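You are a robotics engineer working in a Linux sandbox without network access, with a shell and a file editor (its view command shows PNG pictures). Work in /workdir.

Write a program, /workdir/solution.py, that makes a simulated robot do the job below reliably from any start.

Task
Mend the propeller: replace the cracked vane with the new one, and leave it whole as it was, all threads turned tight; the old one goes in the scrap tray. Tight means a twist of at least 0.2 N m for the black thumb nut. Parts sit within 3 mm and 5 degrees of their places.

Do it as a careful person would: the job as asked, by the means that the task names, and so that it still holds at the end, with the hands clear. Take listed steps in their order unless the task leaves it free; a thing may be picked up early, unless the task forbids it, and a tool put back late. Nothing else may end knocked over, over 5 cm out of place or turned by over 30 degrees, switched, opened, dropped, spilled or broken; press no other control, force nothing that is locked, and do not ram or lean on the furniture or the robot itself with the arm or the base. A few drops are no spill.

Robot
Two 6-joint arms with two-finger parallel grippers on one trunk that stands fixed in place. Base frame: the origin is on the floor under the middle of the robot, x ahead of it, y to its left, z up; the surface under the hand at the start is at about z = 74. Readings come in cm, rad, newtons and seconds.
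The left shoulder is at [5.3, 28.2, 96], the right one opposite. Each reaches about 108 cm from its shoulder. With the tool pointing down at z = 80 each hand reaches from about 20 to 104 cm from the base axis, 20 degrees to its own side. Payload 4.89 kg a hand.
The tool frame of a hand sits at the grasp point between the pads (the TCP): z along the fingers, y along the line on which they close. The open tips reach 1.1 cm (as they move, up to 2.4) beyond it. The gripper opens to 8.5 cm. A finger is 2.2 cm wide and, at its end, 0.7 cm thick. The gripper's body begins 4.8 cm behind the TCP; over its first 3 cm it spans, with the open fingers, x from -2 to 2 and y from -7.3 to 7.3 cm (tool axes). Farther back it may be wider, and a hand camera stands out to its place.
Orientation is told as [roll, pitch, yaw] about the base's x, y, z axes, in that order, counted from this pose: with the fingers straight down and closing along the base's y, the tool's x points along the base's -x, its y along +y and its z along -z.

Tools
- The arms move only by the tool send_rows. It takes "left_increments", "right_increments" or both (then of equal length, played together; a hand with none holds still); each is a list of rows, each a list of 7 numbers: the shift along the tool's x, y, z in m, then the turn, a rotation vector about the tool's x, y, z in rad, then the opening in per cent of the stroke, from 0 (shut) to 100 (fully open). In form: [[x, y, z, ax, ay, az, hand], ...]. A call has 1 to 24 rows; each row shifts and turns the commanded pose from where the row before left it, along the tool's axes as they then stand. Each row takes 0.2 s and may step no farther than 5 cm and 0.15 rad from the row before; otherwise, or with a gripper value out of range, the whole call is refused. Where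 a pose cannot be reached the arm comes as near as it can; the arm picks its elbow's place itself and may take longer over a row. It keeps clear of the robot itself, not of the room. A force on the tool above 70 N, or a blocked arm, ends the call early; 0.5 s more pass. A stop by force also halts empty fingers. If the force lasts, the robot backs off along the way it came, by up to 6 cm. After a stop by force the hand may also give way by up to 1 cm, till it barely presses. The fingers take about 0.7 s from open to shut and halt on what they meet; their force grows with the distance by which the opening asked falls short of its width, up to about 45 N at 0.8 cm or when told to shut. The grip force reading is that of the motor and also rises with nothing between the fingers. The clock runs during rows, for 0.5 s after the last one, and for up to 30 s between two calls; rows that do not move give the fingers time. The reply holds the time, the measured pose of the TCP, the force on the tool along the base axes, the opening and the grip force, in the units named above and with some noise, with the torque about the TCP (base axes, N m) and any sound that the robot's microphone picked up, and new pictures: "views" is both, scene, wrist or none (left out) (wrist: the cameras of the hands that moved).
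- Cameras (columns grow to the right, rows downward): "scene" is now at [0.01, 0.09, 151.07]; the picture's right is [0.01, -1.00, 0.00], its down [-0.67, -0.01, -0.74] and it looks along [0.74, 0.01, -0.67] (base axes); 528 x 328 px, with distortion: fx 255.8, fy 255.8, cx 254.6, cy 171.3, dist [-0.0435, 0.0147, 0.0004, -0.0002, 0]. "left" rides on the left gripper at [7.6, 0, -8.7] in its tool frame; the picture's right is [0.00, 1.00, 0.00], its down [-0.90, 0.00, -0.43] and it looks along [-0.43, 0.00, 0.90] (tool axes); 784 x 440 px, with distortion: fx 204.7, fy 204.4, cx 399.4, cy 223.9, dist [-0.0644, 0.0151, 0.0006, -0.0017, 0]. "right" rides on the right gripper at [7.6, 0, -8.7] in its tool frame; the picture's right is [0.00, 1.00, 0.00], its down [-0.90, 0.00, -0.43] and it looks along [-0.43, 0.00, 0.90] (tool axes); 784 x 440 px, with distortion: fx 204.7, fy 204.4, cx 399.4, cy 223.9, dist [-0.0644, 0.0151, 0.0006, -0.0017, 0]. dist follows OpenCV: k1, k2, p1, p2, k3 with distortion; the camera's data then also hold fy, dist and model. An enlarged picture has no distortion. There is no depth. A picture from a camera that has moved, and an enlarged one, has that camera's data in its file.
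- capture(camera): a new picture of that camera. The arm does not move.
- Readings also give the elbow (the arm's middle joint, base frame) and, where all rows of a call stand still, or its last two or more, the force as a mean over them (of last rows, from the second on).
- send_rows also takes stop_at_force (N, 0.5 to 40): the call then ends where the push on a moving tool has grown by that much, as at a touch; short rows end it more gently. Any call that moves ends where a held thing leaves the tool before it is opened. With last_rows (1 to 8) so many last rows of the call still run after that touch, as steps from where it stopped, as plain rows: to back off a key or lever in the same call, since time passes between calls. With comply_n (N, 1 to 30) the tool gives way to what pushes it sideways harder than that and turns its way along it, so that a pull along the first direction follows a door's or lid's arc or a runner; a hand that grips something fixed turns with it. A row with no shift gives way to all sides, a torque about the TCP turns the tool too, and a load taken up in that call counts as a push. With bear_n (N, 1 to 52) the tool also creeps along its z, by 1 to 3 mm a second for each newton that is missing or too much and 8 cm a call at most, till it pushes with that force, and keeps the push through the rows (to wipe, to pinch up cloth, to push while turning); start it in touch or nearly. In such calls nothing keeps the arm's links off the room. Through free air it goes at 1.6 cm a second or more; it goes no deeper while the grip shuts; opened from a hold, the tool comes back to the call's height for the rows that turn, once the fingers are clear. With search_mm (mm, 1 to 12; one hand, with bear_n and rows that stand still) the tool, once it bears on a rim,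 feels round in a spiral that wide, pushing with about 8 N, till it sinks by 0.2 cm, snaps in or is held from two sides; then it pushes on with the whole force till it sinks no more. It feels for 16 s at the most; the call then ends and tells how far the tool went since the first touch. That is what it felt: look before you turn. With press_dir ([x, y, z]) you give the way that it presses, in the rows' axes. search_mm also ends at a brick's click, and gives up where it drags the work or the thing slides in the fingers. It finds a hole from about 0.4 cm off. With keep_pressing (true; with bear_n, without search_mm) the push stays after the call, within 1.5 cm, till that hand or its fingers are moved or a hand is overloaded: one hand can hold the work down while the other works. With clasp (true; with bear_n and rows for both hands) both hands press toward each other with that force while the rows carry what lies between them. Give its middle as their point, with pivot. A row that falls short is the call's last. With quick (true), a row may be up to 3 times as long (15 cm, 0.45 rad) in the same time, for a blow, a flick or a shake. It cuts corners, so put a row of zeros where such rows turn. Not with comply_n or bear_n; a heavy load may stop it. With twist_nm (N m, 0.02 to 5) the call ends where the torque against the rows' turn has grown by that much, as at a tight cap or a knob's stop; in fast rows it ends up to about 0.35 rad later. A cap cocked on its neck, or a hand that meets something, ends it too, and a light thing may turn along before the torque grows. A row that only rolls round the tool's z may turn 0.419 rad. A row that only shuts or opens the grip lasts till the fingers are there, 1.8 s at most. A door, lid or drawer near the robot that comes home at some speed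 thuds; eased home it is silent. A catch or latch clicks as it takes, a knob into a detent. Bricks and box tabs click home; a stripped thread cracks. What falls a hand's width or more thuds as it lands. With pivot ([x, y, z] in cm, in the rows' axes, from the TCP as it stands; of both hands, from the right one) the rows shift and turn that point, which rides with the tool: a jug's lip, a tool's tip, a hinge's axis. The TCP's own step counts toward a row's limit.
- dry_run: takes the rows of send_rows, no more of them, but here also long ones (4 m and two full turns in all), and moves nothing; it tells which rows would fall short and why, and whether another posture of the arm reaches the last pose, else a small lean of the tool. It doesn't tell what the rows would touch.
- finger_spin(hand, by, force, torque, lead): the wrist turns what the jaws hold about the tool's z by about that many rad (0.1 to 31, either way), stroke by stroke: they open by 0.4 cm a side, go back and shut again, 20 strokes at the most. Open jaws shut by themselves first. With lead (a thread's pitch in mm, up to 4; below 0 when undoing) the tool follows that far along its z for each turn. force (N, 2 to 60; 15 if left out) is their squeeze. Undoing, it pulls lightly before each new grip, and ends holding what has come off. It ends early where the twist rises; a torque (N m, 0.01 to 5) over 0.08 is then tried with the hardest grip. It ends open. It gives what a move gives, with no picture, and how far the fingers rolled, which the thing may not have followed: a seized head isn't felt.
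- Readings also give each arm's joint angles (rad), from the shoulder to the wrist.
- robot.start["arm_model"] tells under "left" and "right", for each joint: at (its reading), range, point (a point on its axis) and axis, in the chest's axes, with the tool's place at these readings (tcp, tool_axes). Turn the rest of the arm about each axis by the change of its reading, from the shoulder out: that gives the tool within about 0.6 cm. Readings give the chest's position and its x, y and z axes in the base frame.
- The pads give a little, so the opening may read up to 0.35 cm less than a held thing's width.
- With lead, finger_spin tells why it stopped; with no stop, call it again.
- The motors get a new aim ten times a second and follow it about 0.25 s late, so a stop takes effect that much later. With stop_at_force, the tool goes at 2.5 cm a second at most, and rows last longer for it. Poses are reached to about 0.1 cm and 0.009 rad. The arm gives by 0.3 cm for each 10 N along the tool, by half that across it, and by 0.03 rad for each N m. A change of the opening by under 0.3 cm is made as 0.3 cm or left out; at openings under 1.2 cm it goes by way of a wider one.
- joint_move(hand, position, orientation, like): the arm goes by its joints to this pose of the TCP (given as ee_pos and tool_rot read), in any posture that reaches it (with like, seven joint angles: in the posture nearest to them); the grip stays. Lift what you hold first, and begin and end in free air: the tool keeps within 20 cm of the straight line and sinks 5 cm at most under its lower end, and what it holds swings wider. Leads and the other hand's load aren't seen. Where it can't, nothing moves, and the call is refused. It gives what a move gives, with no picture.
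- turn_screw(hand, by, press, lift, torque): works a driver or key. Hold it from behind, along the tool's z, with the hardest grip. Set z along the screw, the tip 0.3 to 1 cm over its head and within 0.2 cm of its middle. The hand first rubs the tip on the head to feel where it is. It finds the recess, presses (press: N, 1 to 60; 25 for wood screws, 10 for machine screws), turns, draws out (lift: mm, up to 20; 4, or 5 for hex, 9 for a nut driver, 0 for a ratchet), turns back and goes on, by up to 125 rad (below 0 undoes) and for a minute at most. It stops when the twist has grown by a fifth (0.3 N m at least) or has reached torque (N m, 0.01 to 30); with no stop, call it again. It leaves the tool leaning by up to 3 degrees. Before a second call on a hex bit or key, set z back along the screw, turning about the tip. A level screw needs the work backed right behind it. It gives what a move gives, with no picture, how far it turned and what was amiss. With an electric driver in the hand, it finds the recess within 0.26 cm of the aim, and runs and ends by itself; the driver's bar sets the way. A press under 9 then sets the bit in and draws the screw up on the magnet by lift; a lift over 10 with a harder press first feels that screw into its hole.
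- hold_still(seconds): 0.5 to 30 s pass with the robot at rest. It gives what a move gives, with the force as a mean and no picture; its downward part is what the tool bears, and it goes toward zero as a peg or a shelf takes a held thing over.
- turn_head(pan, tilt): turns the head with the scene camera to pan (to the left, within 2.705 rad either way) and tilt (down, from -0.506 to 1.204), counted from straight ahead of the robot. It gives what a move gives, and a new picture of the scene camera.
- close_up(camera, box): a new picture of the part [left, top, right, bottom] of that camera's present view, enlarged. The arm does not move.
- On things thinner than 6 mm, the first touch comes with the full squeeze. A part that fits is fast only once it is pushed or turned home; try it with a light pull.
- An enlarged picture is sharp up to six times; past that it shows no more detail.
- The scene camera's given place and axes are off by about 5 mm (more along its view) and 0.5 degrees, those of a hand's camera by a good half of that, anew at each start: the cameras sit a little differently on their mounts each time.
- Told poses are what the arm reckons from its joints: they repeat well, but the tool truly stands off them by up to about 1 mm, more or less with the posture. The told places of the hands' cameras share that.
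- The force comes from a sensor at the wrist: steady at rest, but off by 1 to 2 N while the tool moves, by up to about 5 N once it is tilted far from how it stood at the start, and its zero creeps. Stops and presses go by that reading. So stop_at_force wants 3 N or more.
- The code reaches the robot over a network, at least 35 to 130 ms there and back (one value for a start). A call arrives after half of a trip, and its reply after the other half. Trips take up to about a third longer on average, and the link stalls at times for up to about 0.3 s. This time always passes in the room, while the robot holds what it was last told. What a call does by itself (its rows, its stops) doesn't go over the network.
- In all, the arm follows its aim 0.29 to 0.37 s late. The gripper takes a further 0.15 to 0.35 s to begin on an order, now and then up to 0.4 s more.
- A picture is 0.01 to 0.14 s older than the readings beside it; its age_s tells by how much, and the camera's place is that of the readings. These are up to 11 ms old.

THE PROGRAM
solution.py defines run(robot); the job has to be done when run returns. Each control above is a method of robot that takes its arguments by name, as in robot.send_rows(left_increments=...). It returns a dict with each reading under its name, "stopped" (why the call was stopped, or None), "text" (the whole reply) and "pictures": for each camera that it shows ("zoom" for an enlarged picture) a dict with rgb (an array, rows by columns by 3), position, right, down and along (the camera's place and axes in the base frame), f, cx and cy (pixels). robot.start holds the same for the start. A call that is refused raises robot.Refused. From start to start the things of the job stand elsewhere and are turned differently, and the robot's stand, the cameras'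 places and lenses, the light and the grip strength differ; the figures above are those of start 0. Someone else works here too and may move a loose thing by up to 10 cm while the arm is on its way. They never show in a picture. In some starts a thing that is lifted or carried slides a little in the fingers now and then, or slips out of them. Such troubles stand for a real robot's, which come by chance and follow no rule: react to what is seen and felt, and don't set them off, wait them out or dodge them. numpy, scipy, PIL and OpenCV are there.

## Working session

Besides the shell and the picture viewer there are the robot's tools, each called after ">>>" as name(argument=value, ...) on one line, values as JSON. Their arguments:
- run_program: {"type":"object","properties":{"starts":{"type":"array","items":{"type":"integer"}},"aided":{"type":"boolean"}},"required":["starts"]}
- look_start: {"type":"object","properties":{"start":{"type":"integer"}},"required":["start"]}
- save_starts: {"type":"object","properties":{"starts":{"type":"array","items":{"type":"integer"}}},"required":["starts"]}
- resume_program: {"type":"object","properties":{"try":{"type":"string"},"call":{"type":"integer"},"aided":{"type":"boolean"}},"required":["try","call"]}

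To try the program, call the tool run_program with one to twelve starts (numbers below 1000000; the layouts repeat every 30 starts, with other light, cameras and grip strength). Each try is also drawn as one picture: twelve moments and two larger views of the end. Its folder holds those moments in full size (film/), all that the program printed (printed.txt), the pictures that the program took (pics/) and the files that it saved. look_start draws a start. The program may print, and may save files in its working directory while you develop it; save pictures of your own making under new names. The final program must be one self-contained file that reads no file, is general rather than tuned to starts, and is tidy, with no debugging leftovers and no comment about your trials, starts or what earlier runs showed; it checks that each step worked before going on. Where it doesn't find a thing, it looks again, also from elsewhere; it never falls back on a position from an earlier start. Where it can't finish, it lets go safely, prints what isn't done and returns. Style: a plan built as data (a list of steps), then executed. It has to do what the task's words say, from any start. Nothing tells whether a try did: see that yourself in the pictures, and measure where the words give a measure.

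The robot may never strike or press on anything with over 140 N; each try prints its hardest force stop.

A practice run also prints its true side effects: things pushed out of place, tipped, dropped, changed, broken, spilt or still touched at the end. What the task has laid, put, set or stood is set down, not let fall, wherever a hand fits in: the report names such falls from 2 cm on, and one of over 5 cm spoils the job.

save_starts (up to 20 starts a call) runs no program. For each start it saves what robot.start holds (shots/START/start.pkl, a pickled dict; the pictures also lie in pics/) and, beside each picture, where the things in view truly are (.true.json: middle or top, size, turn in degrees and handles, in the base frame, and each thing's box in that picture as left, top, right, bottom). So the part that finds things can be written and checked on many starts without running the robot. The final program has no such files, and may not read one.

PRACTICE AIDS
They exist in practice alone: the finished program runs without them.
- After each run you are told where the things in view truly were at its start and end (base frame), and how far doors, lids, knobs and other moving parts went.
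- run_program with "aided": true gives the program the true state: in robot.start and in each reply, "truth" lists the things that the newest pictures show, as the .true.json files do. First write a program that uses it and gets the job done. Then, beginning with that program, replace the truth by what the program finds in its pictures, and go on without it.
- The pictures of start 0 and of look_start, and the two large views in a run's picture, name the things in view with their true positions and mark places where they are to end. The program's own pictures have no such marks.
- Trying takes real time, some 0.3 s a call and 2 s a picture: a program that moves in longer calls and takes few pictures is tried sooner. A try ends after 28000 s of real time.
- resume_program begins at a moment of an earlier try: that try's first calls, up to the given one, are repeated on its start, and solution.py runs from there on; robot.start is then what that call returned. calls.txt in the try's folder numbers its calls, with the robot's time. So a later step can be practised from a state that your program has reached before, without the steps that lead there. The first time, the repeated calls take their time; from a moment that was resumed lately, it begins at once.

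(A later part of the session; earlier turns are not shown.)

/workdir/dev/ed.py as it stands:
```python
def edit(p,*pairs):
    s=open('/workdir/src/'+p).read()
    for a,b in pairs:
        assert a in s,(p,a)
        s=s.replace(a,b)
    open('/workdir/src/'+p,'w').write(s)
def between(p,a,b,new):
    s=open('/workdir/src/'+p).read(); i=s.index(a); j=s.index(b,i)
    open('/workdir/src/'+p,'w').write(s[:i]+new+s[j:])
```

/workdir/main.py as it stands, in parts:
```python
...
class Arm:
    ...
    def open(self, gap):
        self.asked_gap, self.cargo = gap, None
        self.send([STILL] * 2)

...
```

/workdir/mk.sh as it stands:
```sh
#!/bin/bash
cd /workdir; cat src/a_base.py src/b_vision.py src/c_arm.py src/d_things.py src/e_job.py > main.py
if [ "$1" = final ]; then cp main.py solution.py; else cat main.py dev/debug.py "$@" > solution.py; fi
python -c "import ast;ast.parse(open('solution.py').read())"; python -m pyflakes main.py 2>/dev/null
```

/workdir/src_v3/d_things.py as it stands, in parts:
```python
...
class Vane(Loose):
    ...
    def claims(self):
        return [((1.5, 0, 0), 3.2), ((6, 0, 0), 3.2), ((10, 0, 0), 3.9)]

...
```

```bash
cd /workdir && sed -n 780,1030p src/e_job.py; cat dev/t15.py
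```

```text
            return
        self.approach(arm, propeller, lambda: at_height(self.boss_hold(propeller.pose @ propeller.seat()), HOVER),
                      FULL_GAP)
        plate.astray = True
        self.approach(arm, plate, lambda: at_height(self.boss_hold(plate.pose), HOVER), BOSS_GAP)
        self.take_boss(plate.pose)
        plate.pose = plate.pose @ pose(yaw=2 * SIXTH * round(wrap(arm.yaw - heading(plate.pose)) / (2 * SIXTH)))
        arm.take(plate)

        def over(z):
            seat = propeller.pose @ propeller.seat()
            return arm.carrying(pose(*place(seat)[:2], z, tool_yaw(self.boss_hold(seat))))

        measured = propeller.pose
        self.approach(arm, propeller, lambda: over(OVER_STUDS + 0.1))
        if apart(place(measured), place(propeller.pose)) < 0.4:
            propeller.pose = measured
        view = arm.look(apply(arm.cargo_pose, plate.middle), plate.radius, at_cargo=True)
        result = fit([view], plate.parts(), arm.cargo_pose, (0.4, 0.2, 0.2, 0.01, 0.04, 0.04))
        if result.share < 0.55:
            raise Trouble("the plate does not sit in the fingers as it should")
        arm.held = inverse(arm.pose) @ result.pose
        arm.settle(over(OVER_STUDS), 0.05)
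        if not self.work_in(arm, over(BENCH + PLATE_SEAT), 0.35, 3):
            raise Trouble("the plate did not go onto the studs")
        propeller.plate_on, arm.cargo = True, None
        off = inverse(self.home) @ propeller.pose
        if abs(heading(off)) > 0.08 or np.linalg.norm(place(off)) > 1.0:
            self.slide_hub(self.home)
        arm.open(BOSS_GAP)
        arm.lift(HOVER)

    # .................................................................... vanes

    def pick_vane(self, arm, vane):
        """Pinch the vane's neck and draw it up."""
        vane.astray = not vane.socketed
        self.approach(arm, vane, lambda: pinch(vane.pose, 3.5), NECK_GAP)
        hold = pinch(vane.pose)
        arm.move(pinch(vane.pose, 1.1), step=1.5)
        arm.settle(pinch(vane.pose, 1.1), 0.06)
        if arm.feel(hold, force=3.0, step=0.08) and arm.pose[2, 3] > hold[2, 3] + 0.2:
            raise Trouble("a finger came down on the vane")
        arm.grip(NECK_WIDTH)
        found = vane.pose, vane.socketed, vane.astray
        try:
            arm.take(vane)
            arm.move(raised(arm.pose, 0.9), step=0.2)
        except Lost:
            vane.pose, vane.socketed, vane.astray = found
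            raise
        vane.socketed = False
        if vane is self.old_vane:
            self.propeller.vanes.discard(0)
        arm.move(raised(arm.pose, 1.3), step=0.3)
        self.gauge_vane(arm)

    def gauge_vane(self, arm):
        """See from its root how the held vane sits in the fingers."""
        neck = pose(x=3.1, z=1.35)
        grip = arm.held @ neck
        square = pose(grip[0, 3], 0, grip[2, 3], pitch=math.atan2(-grip[2, 0], grip[0, 0]))
        view = arm.look(apply(arm.cargo_pose, [1, 0, ROOT_HEIGHT]), 2.5, at_cargo=True)
        result = fit([view], moved(vane_parts()[:2], inverse(neck)), arm.pose @ square,
                     (0.3, 0.05, 0, 0, 0, 0.02), (0.6, 0.3, 0.12, 0.06))
        if result.share < 0.55:
            raise Trouble("the vane does not sit in the fingers as it should")
        arm.held = inverse(arm.pose) @ result.pose @ inverse(neck)

    def rest_in_tray(self, arm, wrist):
        """A pose of a vane on the tray's floor that the arm reaches with little turning of its last joint."""
        options = []
        for x, y, yaw, end in itertools.product((0, -1.2, 1.2), (0, -1.5, 1.5), (0, -0.4, 0.4), (0, math.pi)):
            rest = self.tray.pose @ pose(x, y, TRAY_FLOOR + 0.35, yaw + end) @ pose(x=-6.2)
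            hold = pinch(rest)
            if self.tray.distance(apply(rest, self.old_vane.points())).max() < -1.5 \
                    and arm.reaches(raised(hold, 4.5), hold, spare=0.15):
                options.append((abs(arm.solve(hold)[0][5] - wrist) + math.hypot(x, y) + 2 * abs(yaw), rest))
        return min(options, key=lambda option: option[0], default=(None, None))

    def scrap_old_vane(self):
        propeller, vane = self.propeller, self.old_vane
        for _ in range(2):
            if self.scrapped:
                return
            if vane.socketed:
                vane.pose = propeller.pose @ slot_pose(0, loose=True)
            costs = {arm: self.rest_in_tray(arm, arm.solve(pinch(vane.pose))[0][5])[0]
                     for arm in self.arms if arm.can_pinch(vane.pose)}
            if not costs:
                raise Trouble("no hand reaches the cracked vane")
            arm = min(costs, key=lambda able: math.inf if costs[able] is None else costs[able])
            if vane.socketed:
                self.approach(arm, propeller, lambda: raised(pinch(propeller.pose @ slot_pose(0)), 4.5), NECK_GAP)
                vane.pose = propeller.pose @ slot_pose(0, loose=True)
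            self.pick_vane(arm, vane)
            if costs[arm] is not None:
                return self.lay_in_tray(arm)
            self.park(arm)
        raise Trouble("the cracked vane could not be brought to the tray")

    def lay_in_tray(self, arm):
        vane = self.old_vane

        def rest():
            frame = self.rest_in_tray(arm, arm.reading("joint angles")[6])[1]
            if frame is None:
                raise Trouble("the tray is out of reach")
            return frame

        self.approach(arm, self.tray, lambda: arm.carrying(at_height(rest(), BENCH + TRAY_RIM + 0.8)))
        self.set_down(arm, rest())
        arm.move(self.overview(arm, self.tray.centre))
        self.sight(arm, self.tray)
        if not (self.spot(vane, [arm.view()], self.tray.centre, 10, "red") and self.in_tray(vane)):
            raise Trouble("the cracked vane is not seen in the tray")
        self.scrapped, vane.astray = True, False

    def fit_new_vane(self):
        arm, propeller, vane = self.body.right, self.propeller, self.new_vane
        if 0 in propeller.vanes:
            return
        self.make_way(arm)
        arm.lift(HOVER + 2)
        arm.move(raised(pinch(vane.pose), 8))
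        self.pick_vane(arm, vane)

        def over(z):
            return arm.carrying(at_height(propeller.pose @ slot_pose(0) @ pose(x=0.09), z))

        self.approach(arm, propeller, lambda: over(OVER_STUDS + 0.4))
        self.gauge_vane(arm)
        for _ in range(3):
            self.approach(arm, propeller, lambda: over(BENCH + HUB_TOP + 0.6))
            self.gauge_vane(arm)
            arm.settle(over(BENCH + HUB_TOP + 0.3), 0.04)
            arm.feel(over(BENCH + ROOT_FLOOR - 0.05), force=3.0, step=0.08)
            if arm.wiggle_down(over(BENCH + ROOT_FLOOR + 0.25)[2, 3]):
                break
        else:
            raise Trouble("the root did not go into its slot")
        arm.open(NECK_GAP)
        arm.move(raised(arm.pose, 3.5), step=1.0)
        vane.pose, vane.socketed = propeller.pose @ slot_pose(0, loose=True), True
        seated = apply(vane.pose, [1, 0, ROOT_HEIGHT])
        if not self.sight(arm, vane) or np.linalg.norm(apply(vane.pose, [1, 0, ROOT_HEIGHT]) - seated) > 0.35:
            vane.socketed = False
            raise Trouble("the new vane does not sit in its slot")
        propeller.vanes.add(0)
        vane.astray = False
        arm.lift(HOVER + 2)

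    # ................................................................... ending

    def inspect(self):
        arm, propeller = self.worker, self.propeller
        self.approach(arm, propeller, lambda: arm.upright(propeller.centre, HOVER), FULL_GAP)
        if self.crack_shares(arm).max() > 0.004:
            raise Trouble("a blade still shows a crack")

    def clear_hands(self):
        self.steadied = None
        for arm in self.arms:
            arm.lift(HOVER + 3, step=1.0)
        for arm in self.arms:
            self.retire(arm)

    def let_go(self):
        """Set down whatever is held, then open the hands and raise them."""
        for arm in self.arms:
            if arm is self.helper and self.steadied is not None:
                continue
            if arm.cargo:
                try:
                    self.park(arm)
                except Trouble as trouble:
                    print(f"setting down: {trouble}")
            if arm.cargo:
                arm.feel(at_height(arm.pose, BENCH + 2.5), step=0.25)
                arm.cargo.dropped(arm.cargo_pose)
            if arm.asked_gap == 0:
                arm.open(arm.gap + 1.0)
            arm.lift(HOVER, step=1.0)

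    def recover(self):
        self.let_go()
        self.gather()
        if self.propeller.dragged:
            self.bring_home()
            self.propeller.dragged = False
        if self.worker is not None and self.worker.correction is not None:
            self.draw_nearer()


# ------------------------------------------------------------------------ plan

Step = namedtuple("Step", "title action arguments", defaults=[()])
PLAN = [
    Step("find the propeller, the new vane and the tray", Job.survey),
    Step("find the cracked vane", Job.study_propeller),
    Step("check the helping hand's camera", Job.calibrate, ("helper",)),
    Step("check the working hand's camera", Job.calibrate, ("worker",)),
    Step("bring the nuts within reach", Job.draw_nearer),
    *[Step(f"take off nut {k + 1}", Job.take_off_nut, (k,)) for k in NUTS],
    Step("release the propeller", Job.unsteady),
    Step("take off the clamp plate", Job.take_off_plate),
    Step("put the cracked vane in the scrap tray", Job.scrap_old_vane),
    Step("fit the new vane", Job.fit_new_vane),
    Step("put the clamp plate back", Job.put_on_plate),
    *[step for k in NUTS for step in (Step(f"put nut {k + 1} on its stud", Job.put_on_nut, (k,)),
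                                      Step(f"run nut {k + 1} down", Job.run_down_nut, (k,)))],
    Step("bring the propeller back to its place", Job.bring_home),
    *[Step(f"tighten nut {k + 1}", Job.tighten_nut, (k,)) for k in NUTS],
    *[Step(f"check that nut {k + 1} is still tight", Job.tighten_nut, (k,)) for k in NUTS],
    Step("release the propeller", Job.unsteady),
    Step("look the propeller over", Job.inspect),
    Step("take the hands clear", Job.clear_hands),
]
GIVING_UP = [Step("let go", Job.let_go), Step("take the hands clear", Job.clear_hands)]
RETRIES = 7


def attempt(job, step):
    try:
        step.action(job, *step.arguments)
    except Trouble as trouble:
        print(f"{step.title}: {trouble}")
    except (ValueError, StopIteration, QhullError, cv2.error) as error:
        print(f"{step.title}: a measurement made no sense ({error!r})")
    else:
        return True
    return False


def carry_out(job, step):
    """Do a step; where it goes wrong, put things in order and try again."""
    recovery = Step(step.title, Job.recover)
    return attempt(job, step) or any(attempt(job, recovery) and attempt(job, step) for _ in range(RETRIES))


def run(robot):
    job = Job(robot)
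    for index, step in enumerate(PLAN):
        if not carry_out(job, step):
            for last in GIVING_UP:
                attempt(job, last)
            print("Not done: " + "; ".join(left.title for left in PLAN[index:]))
            return
        print(f"done: {step.title}")
"""offline parking for all layouts"""
import sys,json,pickle,glob,os,time,re
sys.path.insert(0,'/workdir')
import main
from main import *
class R: pass
def back(v):
    if isinstance(v,tuple) and v and isinstance(v[0],str) and v[0]=='obj':
        o=object.__new__(getattr(main,v[1])); o.__dict__.update(v[2]); return o
    if isinstance(v,list): return [back(x) for x in v]
    return v
def job_for(run):
    r=R(); r.start=pickle.load(open(run+'/state00.pkl','rb'))['start']; j=Job(r)
    b=pickle.load(open(run+'/state01.pkl','rb'))['job']['bench']
    st=pickle.load(open(run+('/state05.pkl' if os.path.exists(run+'/state05.pkl') else '/state02.pkl'),'rb')); st['job']['bench']=b
    j.__dict__.update({k:back(v) for k,v in st['job'].items()})
    j.worker=getattr(j.body,st['worker']); j.helper=j.body.other(j.worker); return j
def put(arm,T):
    rd=arm.body.readings; rd[arm.side+'_ee_pos']=place(T); rd[arm.side+'_tool_rot']=Rotation.from_matrix((T@FINGERS_DOWN)[:3,:3]).as_euler('xyz')
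    a=np.zeros(7); a[JOINTS]=arm.solve(T)[0]; rd[arm.side+'_joint angles']=a
Arm.move=lambda self,*t,**k: put(self,t[-1])
Arm.settle=lambda self,t,*a,**k: put(self,t)
Arm.feel=lambda self,t,*a,**k: put(self,t)
Arm.view=lambda self: None
Job.carry=lambda self,arm,g: put(arm,g)
def set_down(self,arm,frame):
    put(arm,arm.carrying(frame)); th=arm.cargo; th.dropped(frame); th.astray=False; arm.cargo=None
Job.set_down=set_down
def sim(run,rng=None):
    j=job_for(run); main.bench_map=lambda v:j.bench
    P=j.propeller; arm=j.worker; notes=[]
    for k in NUTS:
        put(arm,j.nut_hold(k,0))
        if j.steadied is None: j.steady(); notes.append('S')
        nut=Nut(pose(*place(raised(arm.pose,-NUT_GRIP)),arm.yaw)); j.loose_nuts.append(nut); arm.take(nut); del P.nut_rise[k]
        j.park(arm)
    P.clamped=False; j.unsteady()
    turn=j.turn_for_vane(); P.pose=P.pose@pose(yaw=turn); notes.append('t%.0f'%np.degrees(turn))
    j.plate.pose=P.pose@P.seat(); put(arm,j.boss_hold(j.plate.pose)); arm.take(j.plate); P.plate_on=False; j.park(arm)
    v=j.old_vane; v.pose=P.pose@slot_pose(0,True)
    def pick(arm,vane): put(arm,pinch(vane.pose)); arm.take(vane); vane.socketed=False; P.vanes.discard(0); notes.append(arm.side[0])
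    j.pick_vane=pick; j.approach=lambda *a,**k:None; j.lay_in_tray=lambda arm:notes.append('tray')
    try: j.scrap_old_vane()
    except Trouble as t: notes.append('FAIL '+str(t))
    return j,notes
def draw(j,text):
    S=3; im=cv2.resize(j.bench.rgb.astype(np.uint8),None,fx=S/2,fy=S/2)
    px=lambda p:((np.asarray(p)[...,:2]-j.bench.corner)*S)[...,::-1]
    for th in [j.propeller,j.tray,j.plate,j.old_vane,j.new_vane]+j.loose_nuts:
        for b,c in th.bodies(): cv2.polylines(im,[cv2.convexHull(px(b).astype(np.int32))],True,(255,0,255) if th is j.old_vane else (255,255,255),1)
    im=np.ascontiguousarray(im[::-1,::-1][10:-25,25:-25]); cv2.putText(im,text,(2,14),0,0.5,(255,255,0),2); return im
if __name__=='__main__':
    D={}
    for f in sorted(glob.glob('/workdir/runs/02[7-9]*/state02.pkl')+glob.glob('/workdir/runs/03*/state02.pkl')): D[int(re.search(r'start(\d+)',f)[1])%30]=os.path.dirname(f)
    ims=[]
    for s in (map(int,sys.argv[1:]) if sys.argv[1:] else sorted(D)):
        t0=time.time(); j,notes=sim(D[s]); ims.append(draw(j,'%d %s'%(s,' '.join(notes))))
        print(s,j.worker.side[0],' '.join(notes),[place(n.pose)[:2].round().astype(int).tolist() for n in j.loose_nuts+[j.plate]],'%.1fs'%(time.time()-t0))
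    while len(ims)%4: ims.append(0*ims[0])
    cv2.imwrite('/tmp/m.png',np.vstack([np.hstack(ims[i:i+4]) for i in range(0,len(ims),4)])[...,::-1])
```

```bash
cd /workdir && ./mk.sh; python dev/t15.py 8 10 13 && python -c "
import cv2
im=cv2.imread('/tmp/m.png');cv2.imwrite('/tmp/m2.png',cv2.resize(im[:, :im.shape[1]//4],None,fx=2.5,fy=2.5))"
```

```text
8 r S S t0 r l tray [[90, -60], [80, -7], [74, -45], [78, 4]] 2.6s
10 r S t6 l tray [[73, -25], [92, -24], [94, -40], [73, -40]] 1.3s
13 r S t-38 l tray [[90, -40], [78, -37], [83, -43], [74, 1]] 1.8s
```

View /tmp/m2.png

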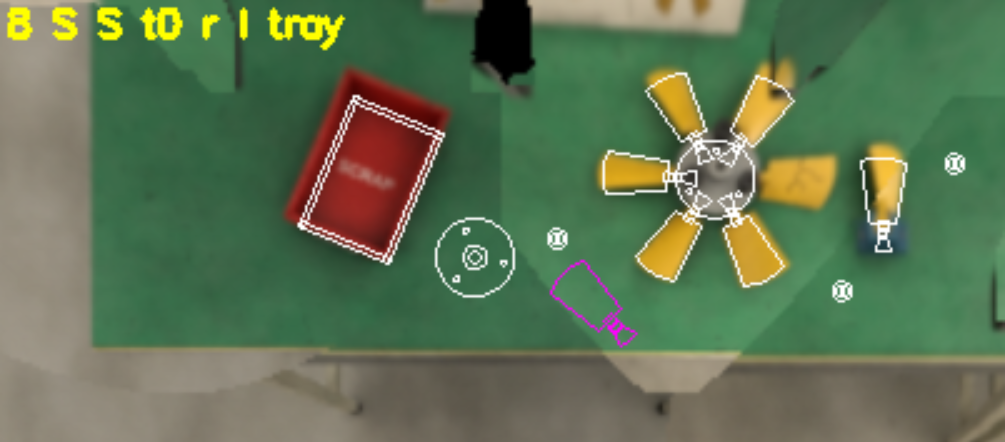

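```bash
cd /workdir && python - <<'E'
exec(open('dev/ed.py').read())
edit('d_things.py',("return [((1.5, 0, 0), 3.2), ((6, 0, 0), 3.2), ((10, 0, 0), 3.9)]","return [((0.5, 0, 0), 3.6), ((5.5, 0, 0), 3.2), ((10, 0, 0), 3.9)]"))
E
./mk.sh; python dev/t15.py 8 && python -c "
import cv2
im=cv2.imread('/tmp/m.png');cv2.imwrite('/tmp/m2.png',cv2.resize(im[:, :im.shape[1]//4],None,fx=2.5,fy=2.5))"
```

```text
8 r S S t0 r l tray [[90, -60], [80, -7], [76, -44], [78, 4]] 3.5s
```

View /tmp/m2.png

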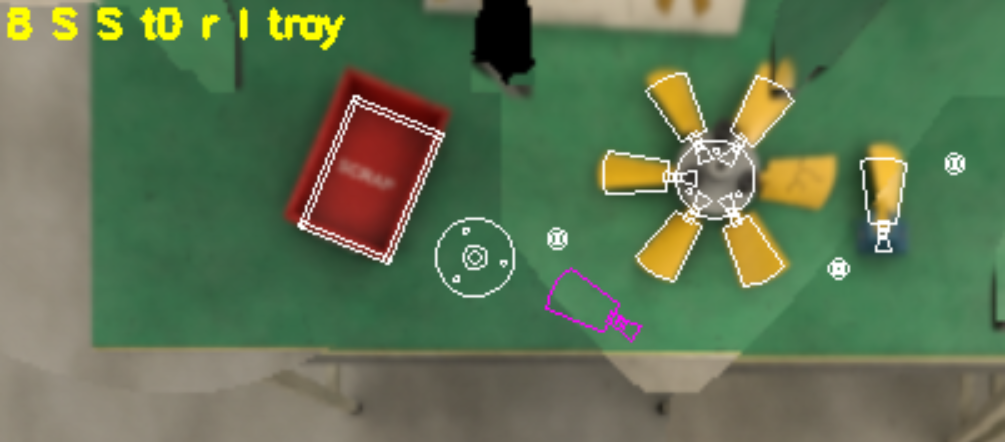

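```bash
cd /workdir && ./mk.sh final; cmp main.py solution.py && wc -l solution.py && rm -rf src_v4 && cp -r src src_v4; grep -nE "open\(|truth|debug|TODO|start [0-9]|pickle|import os" solution.py | grep -v "arm.open\|worker.open\|def open"
```

```text
2233 solution.py
```

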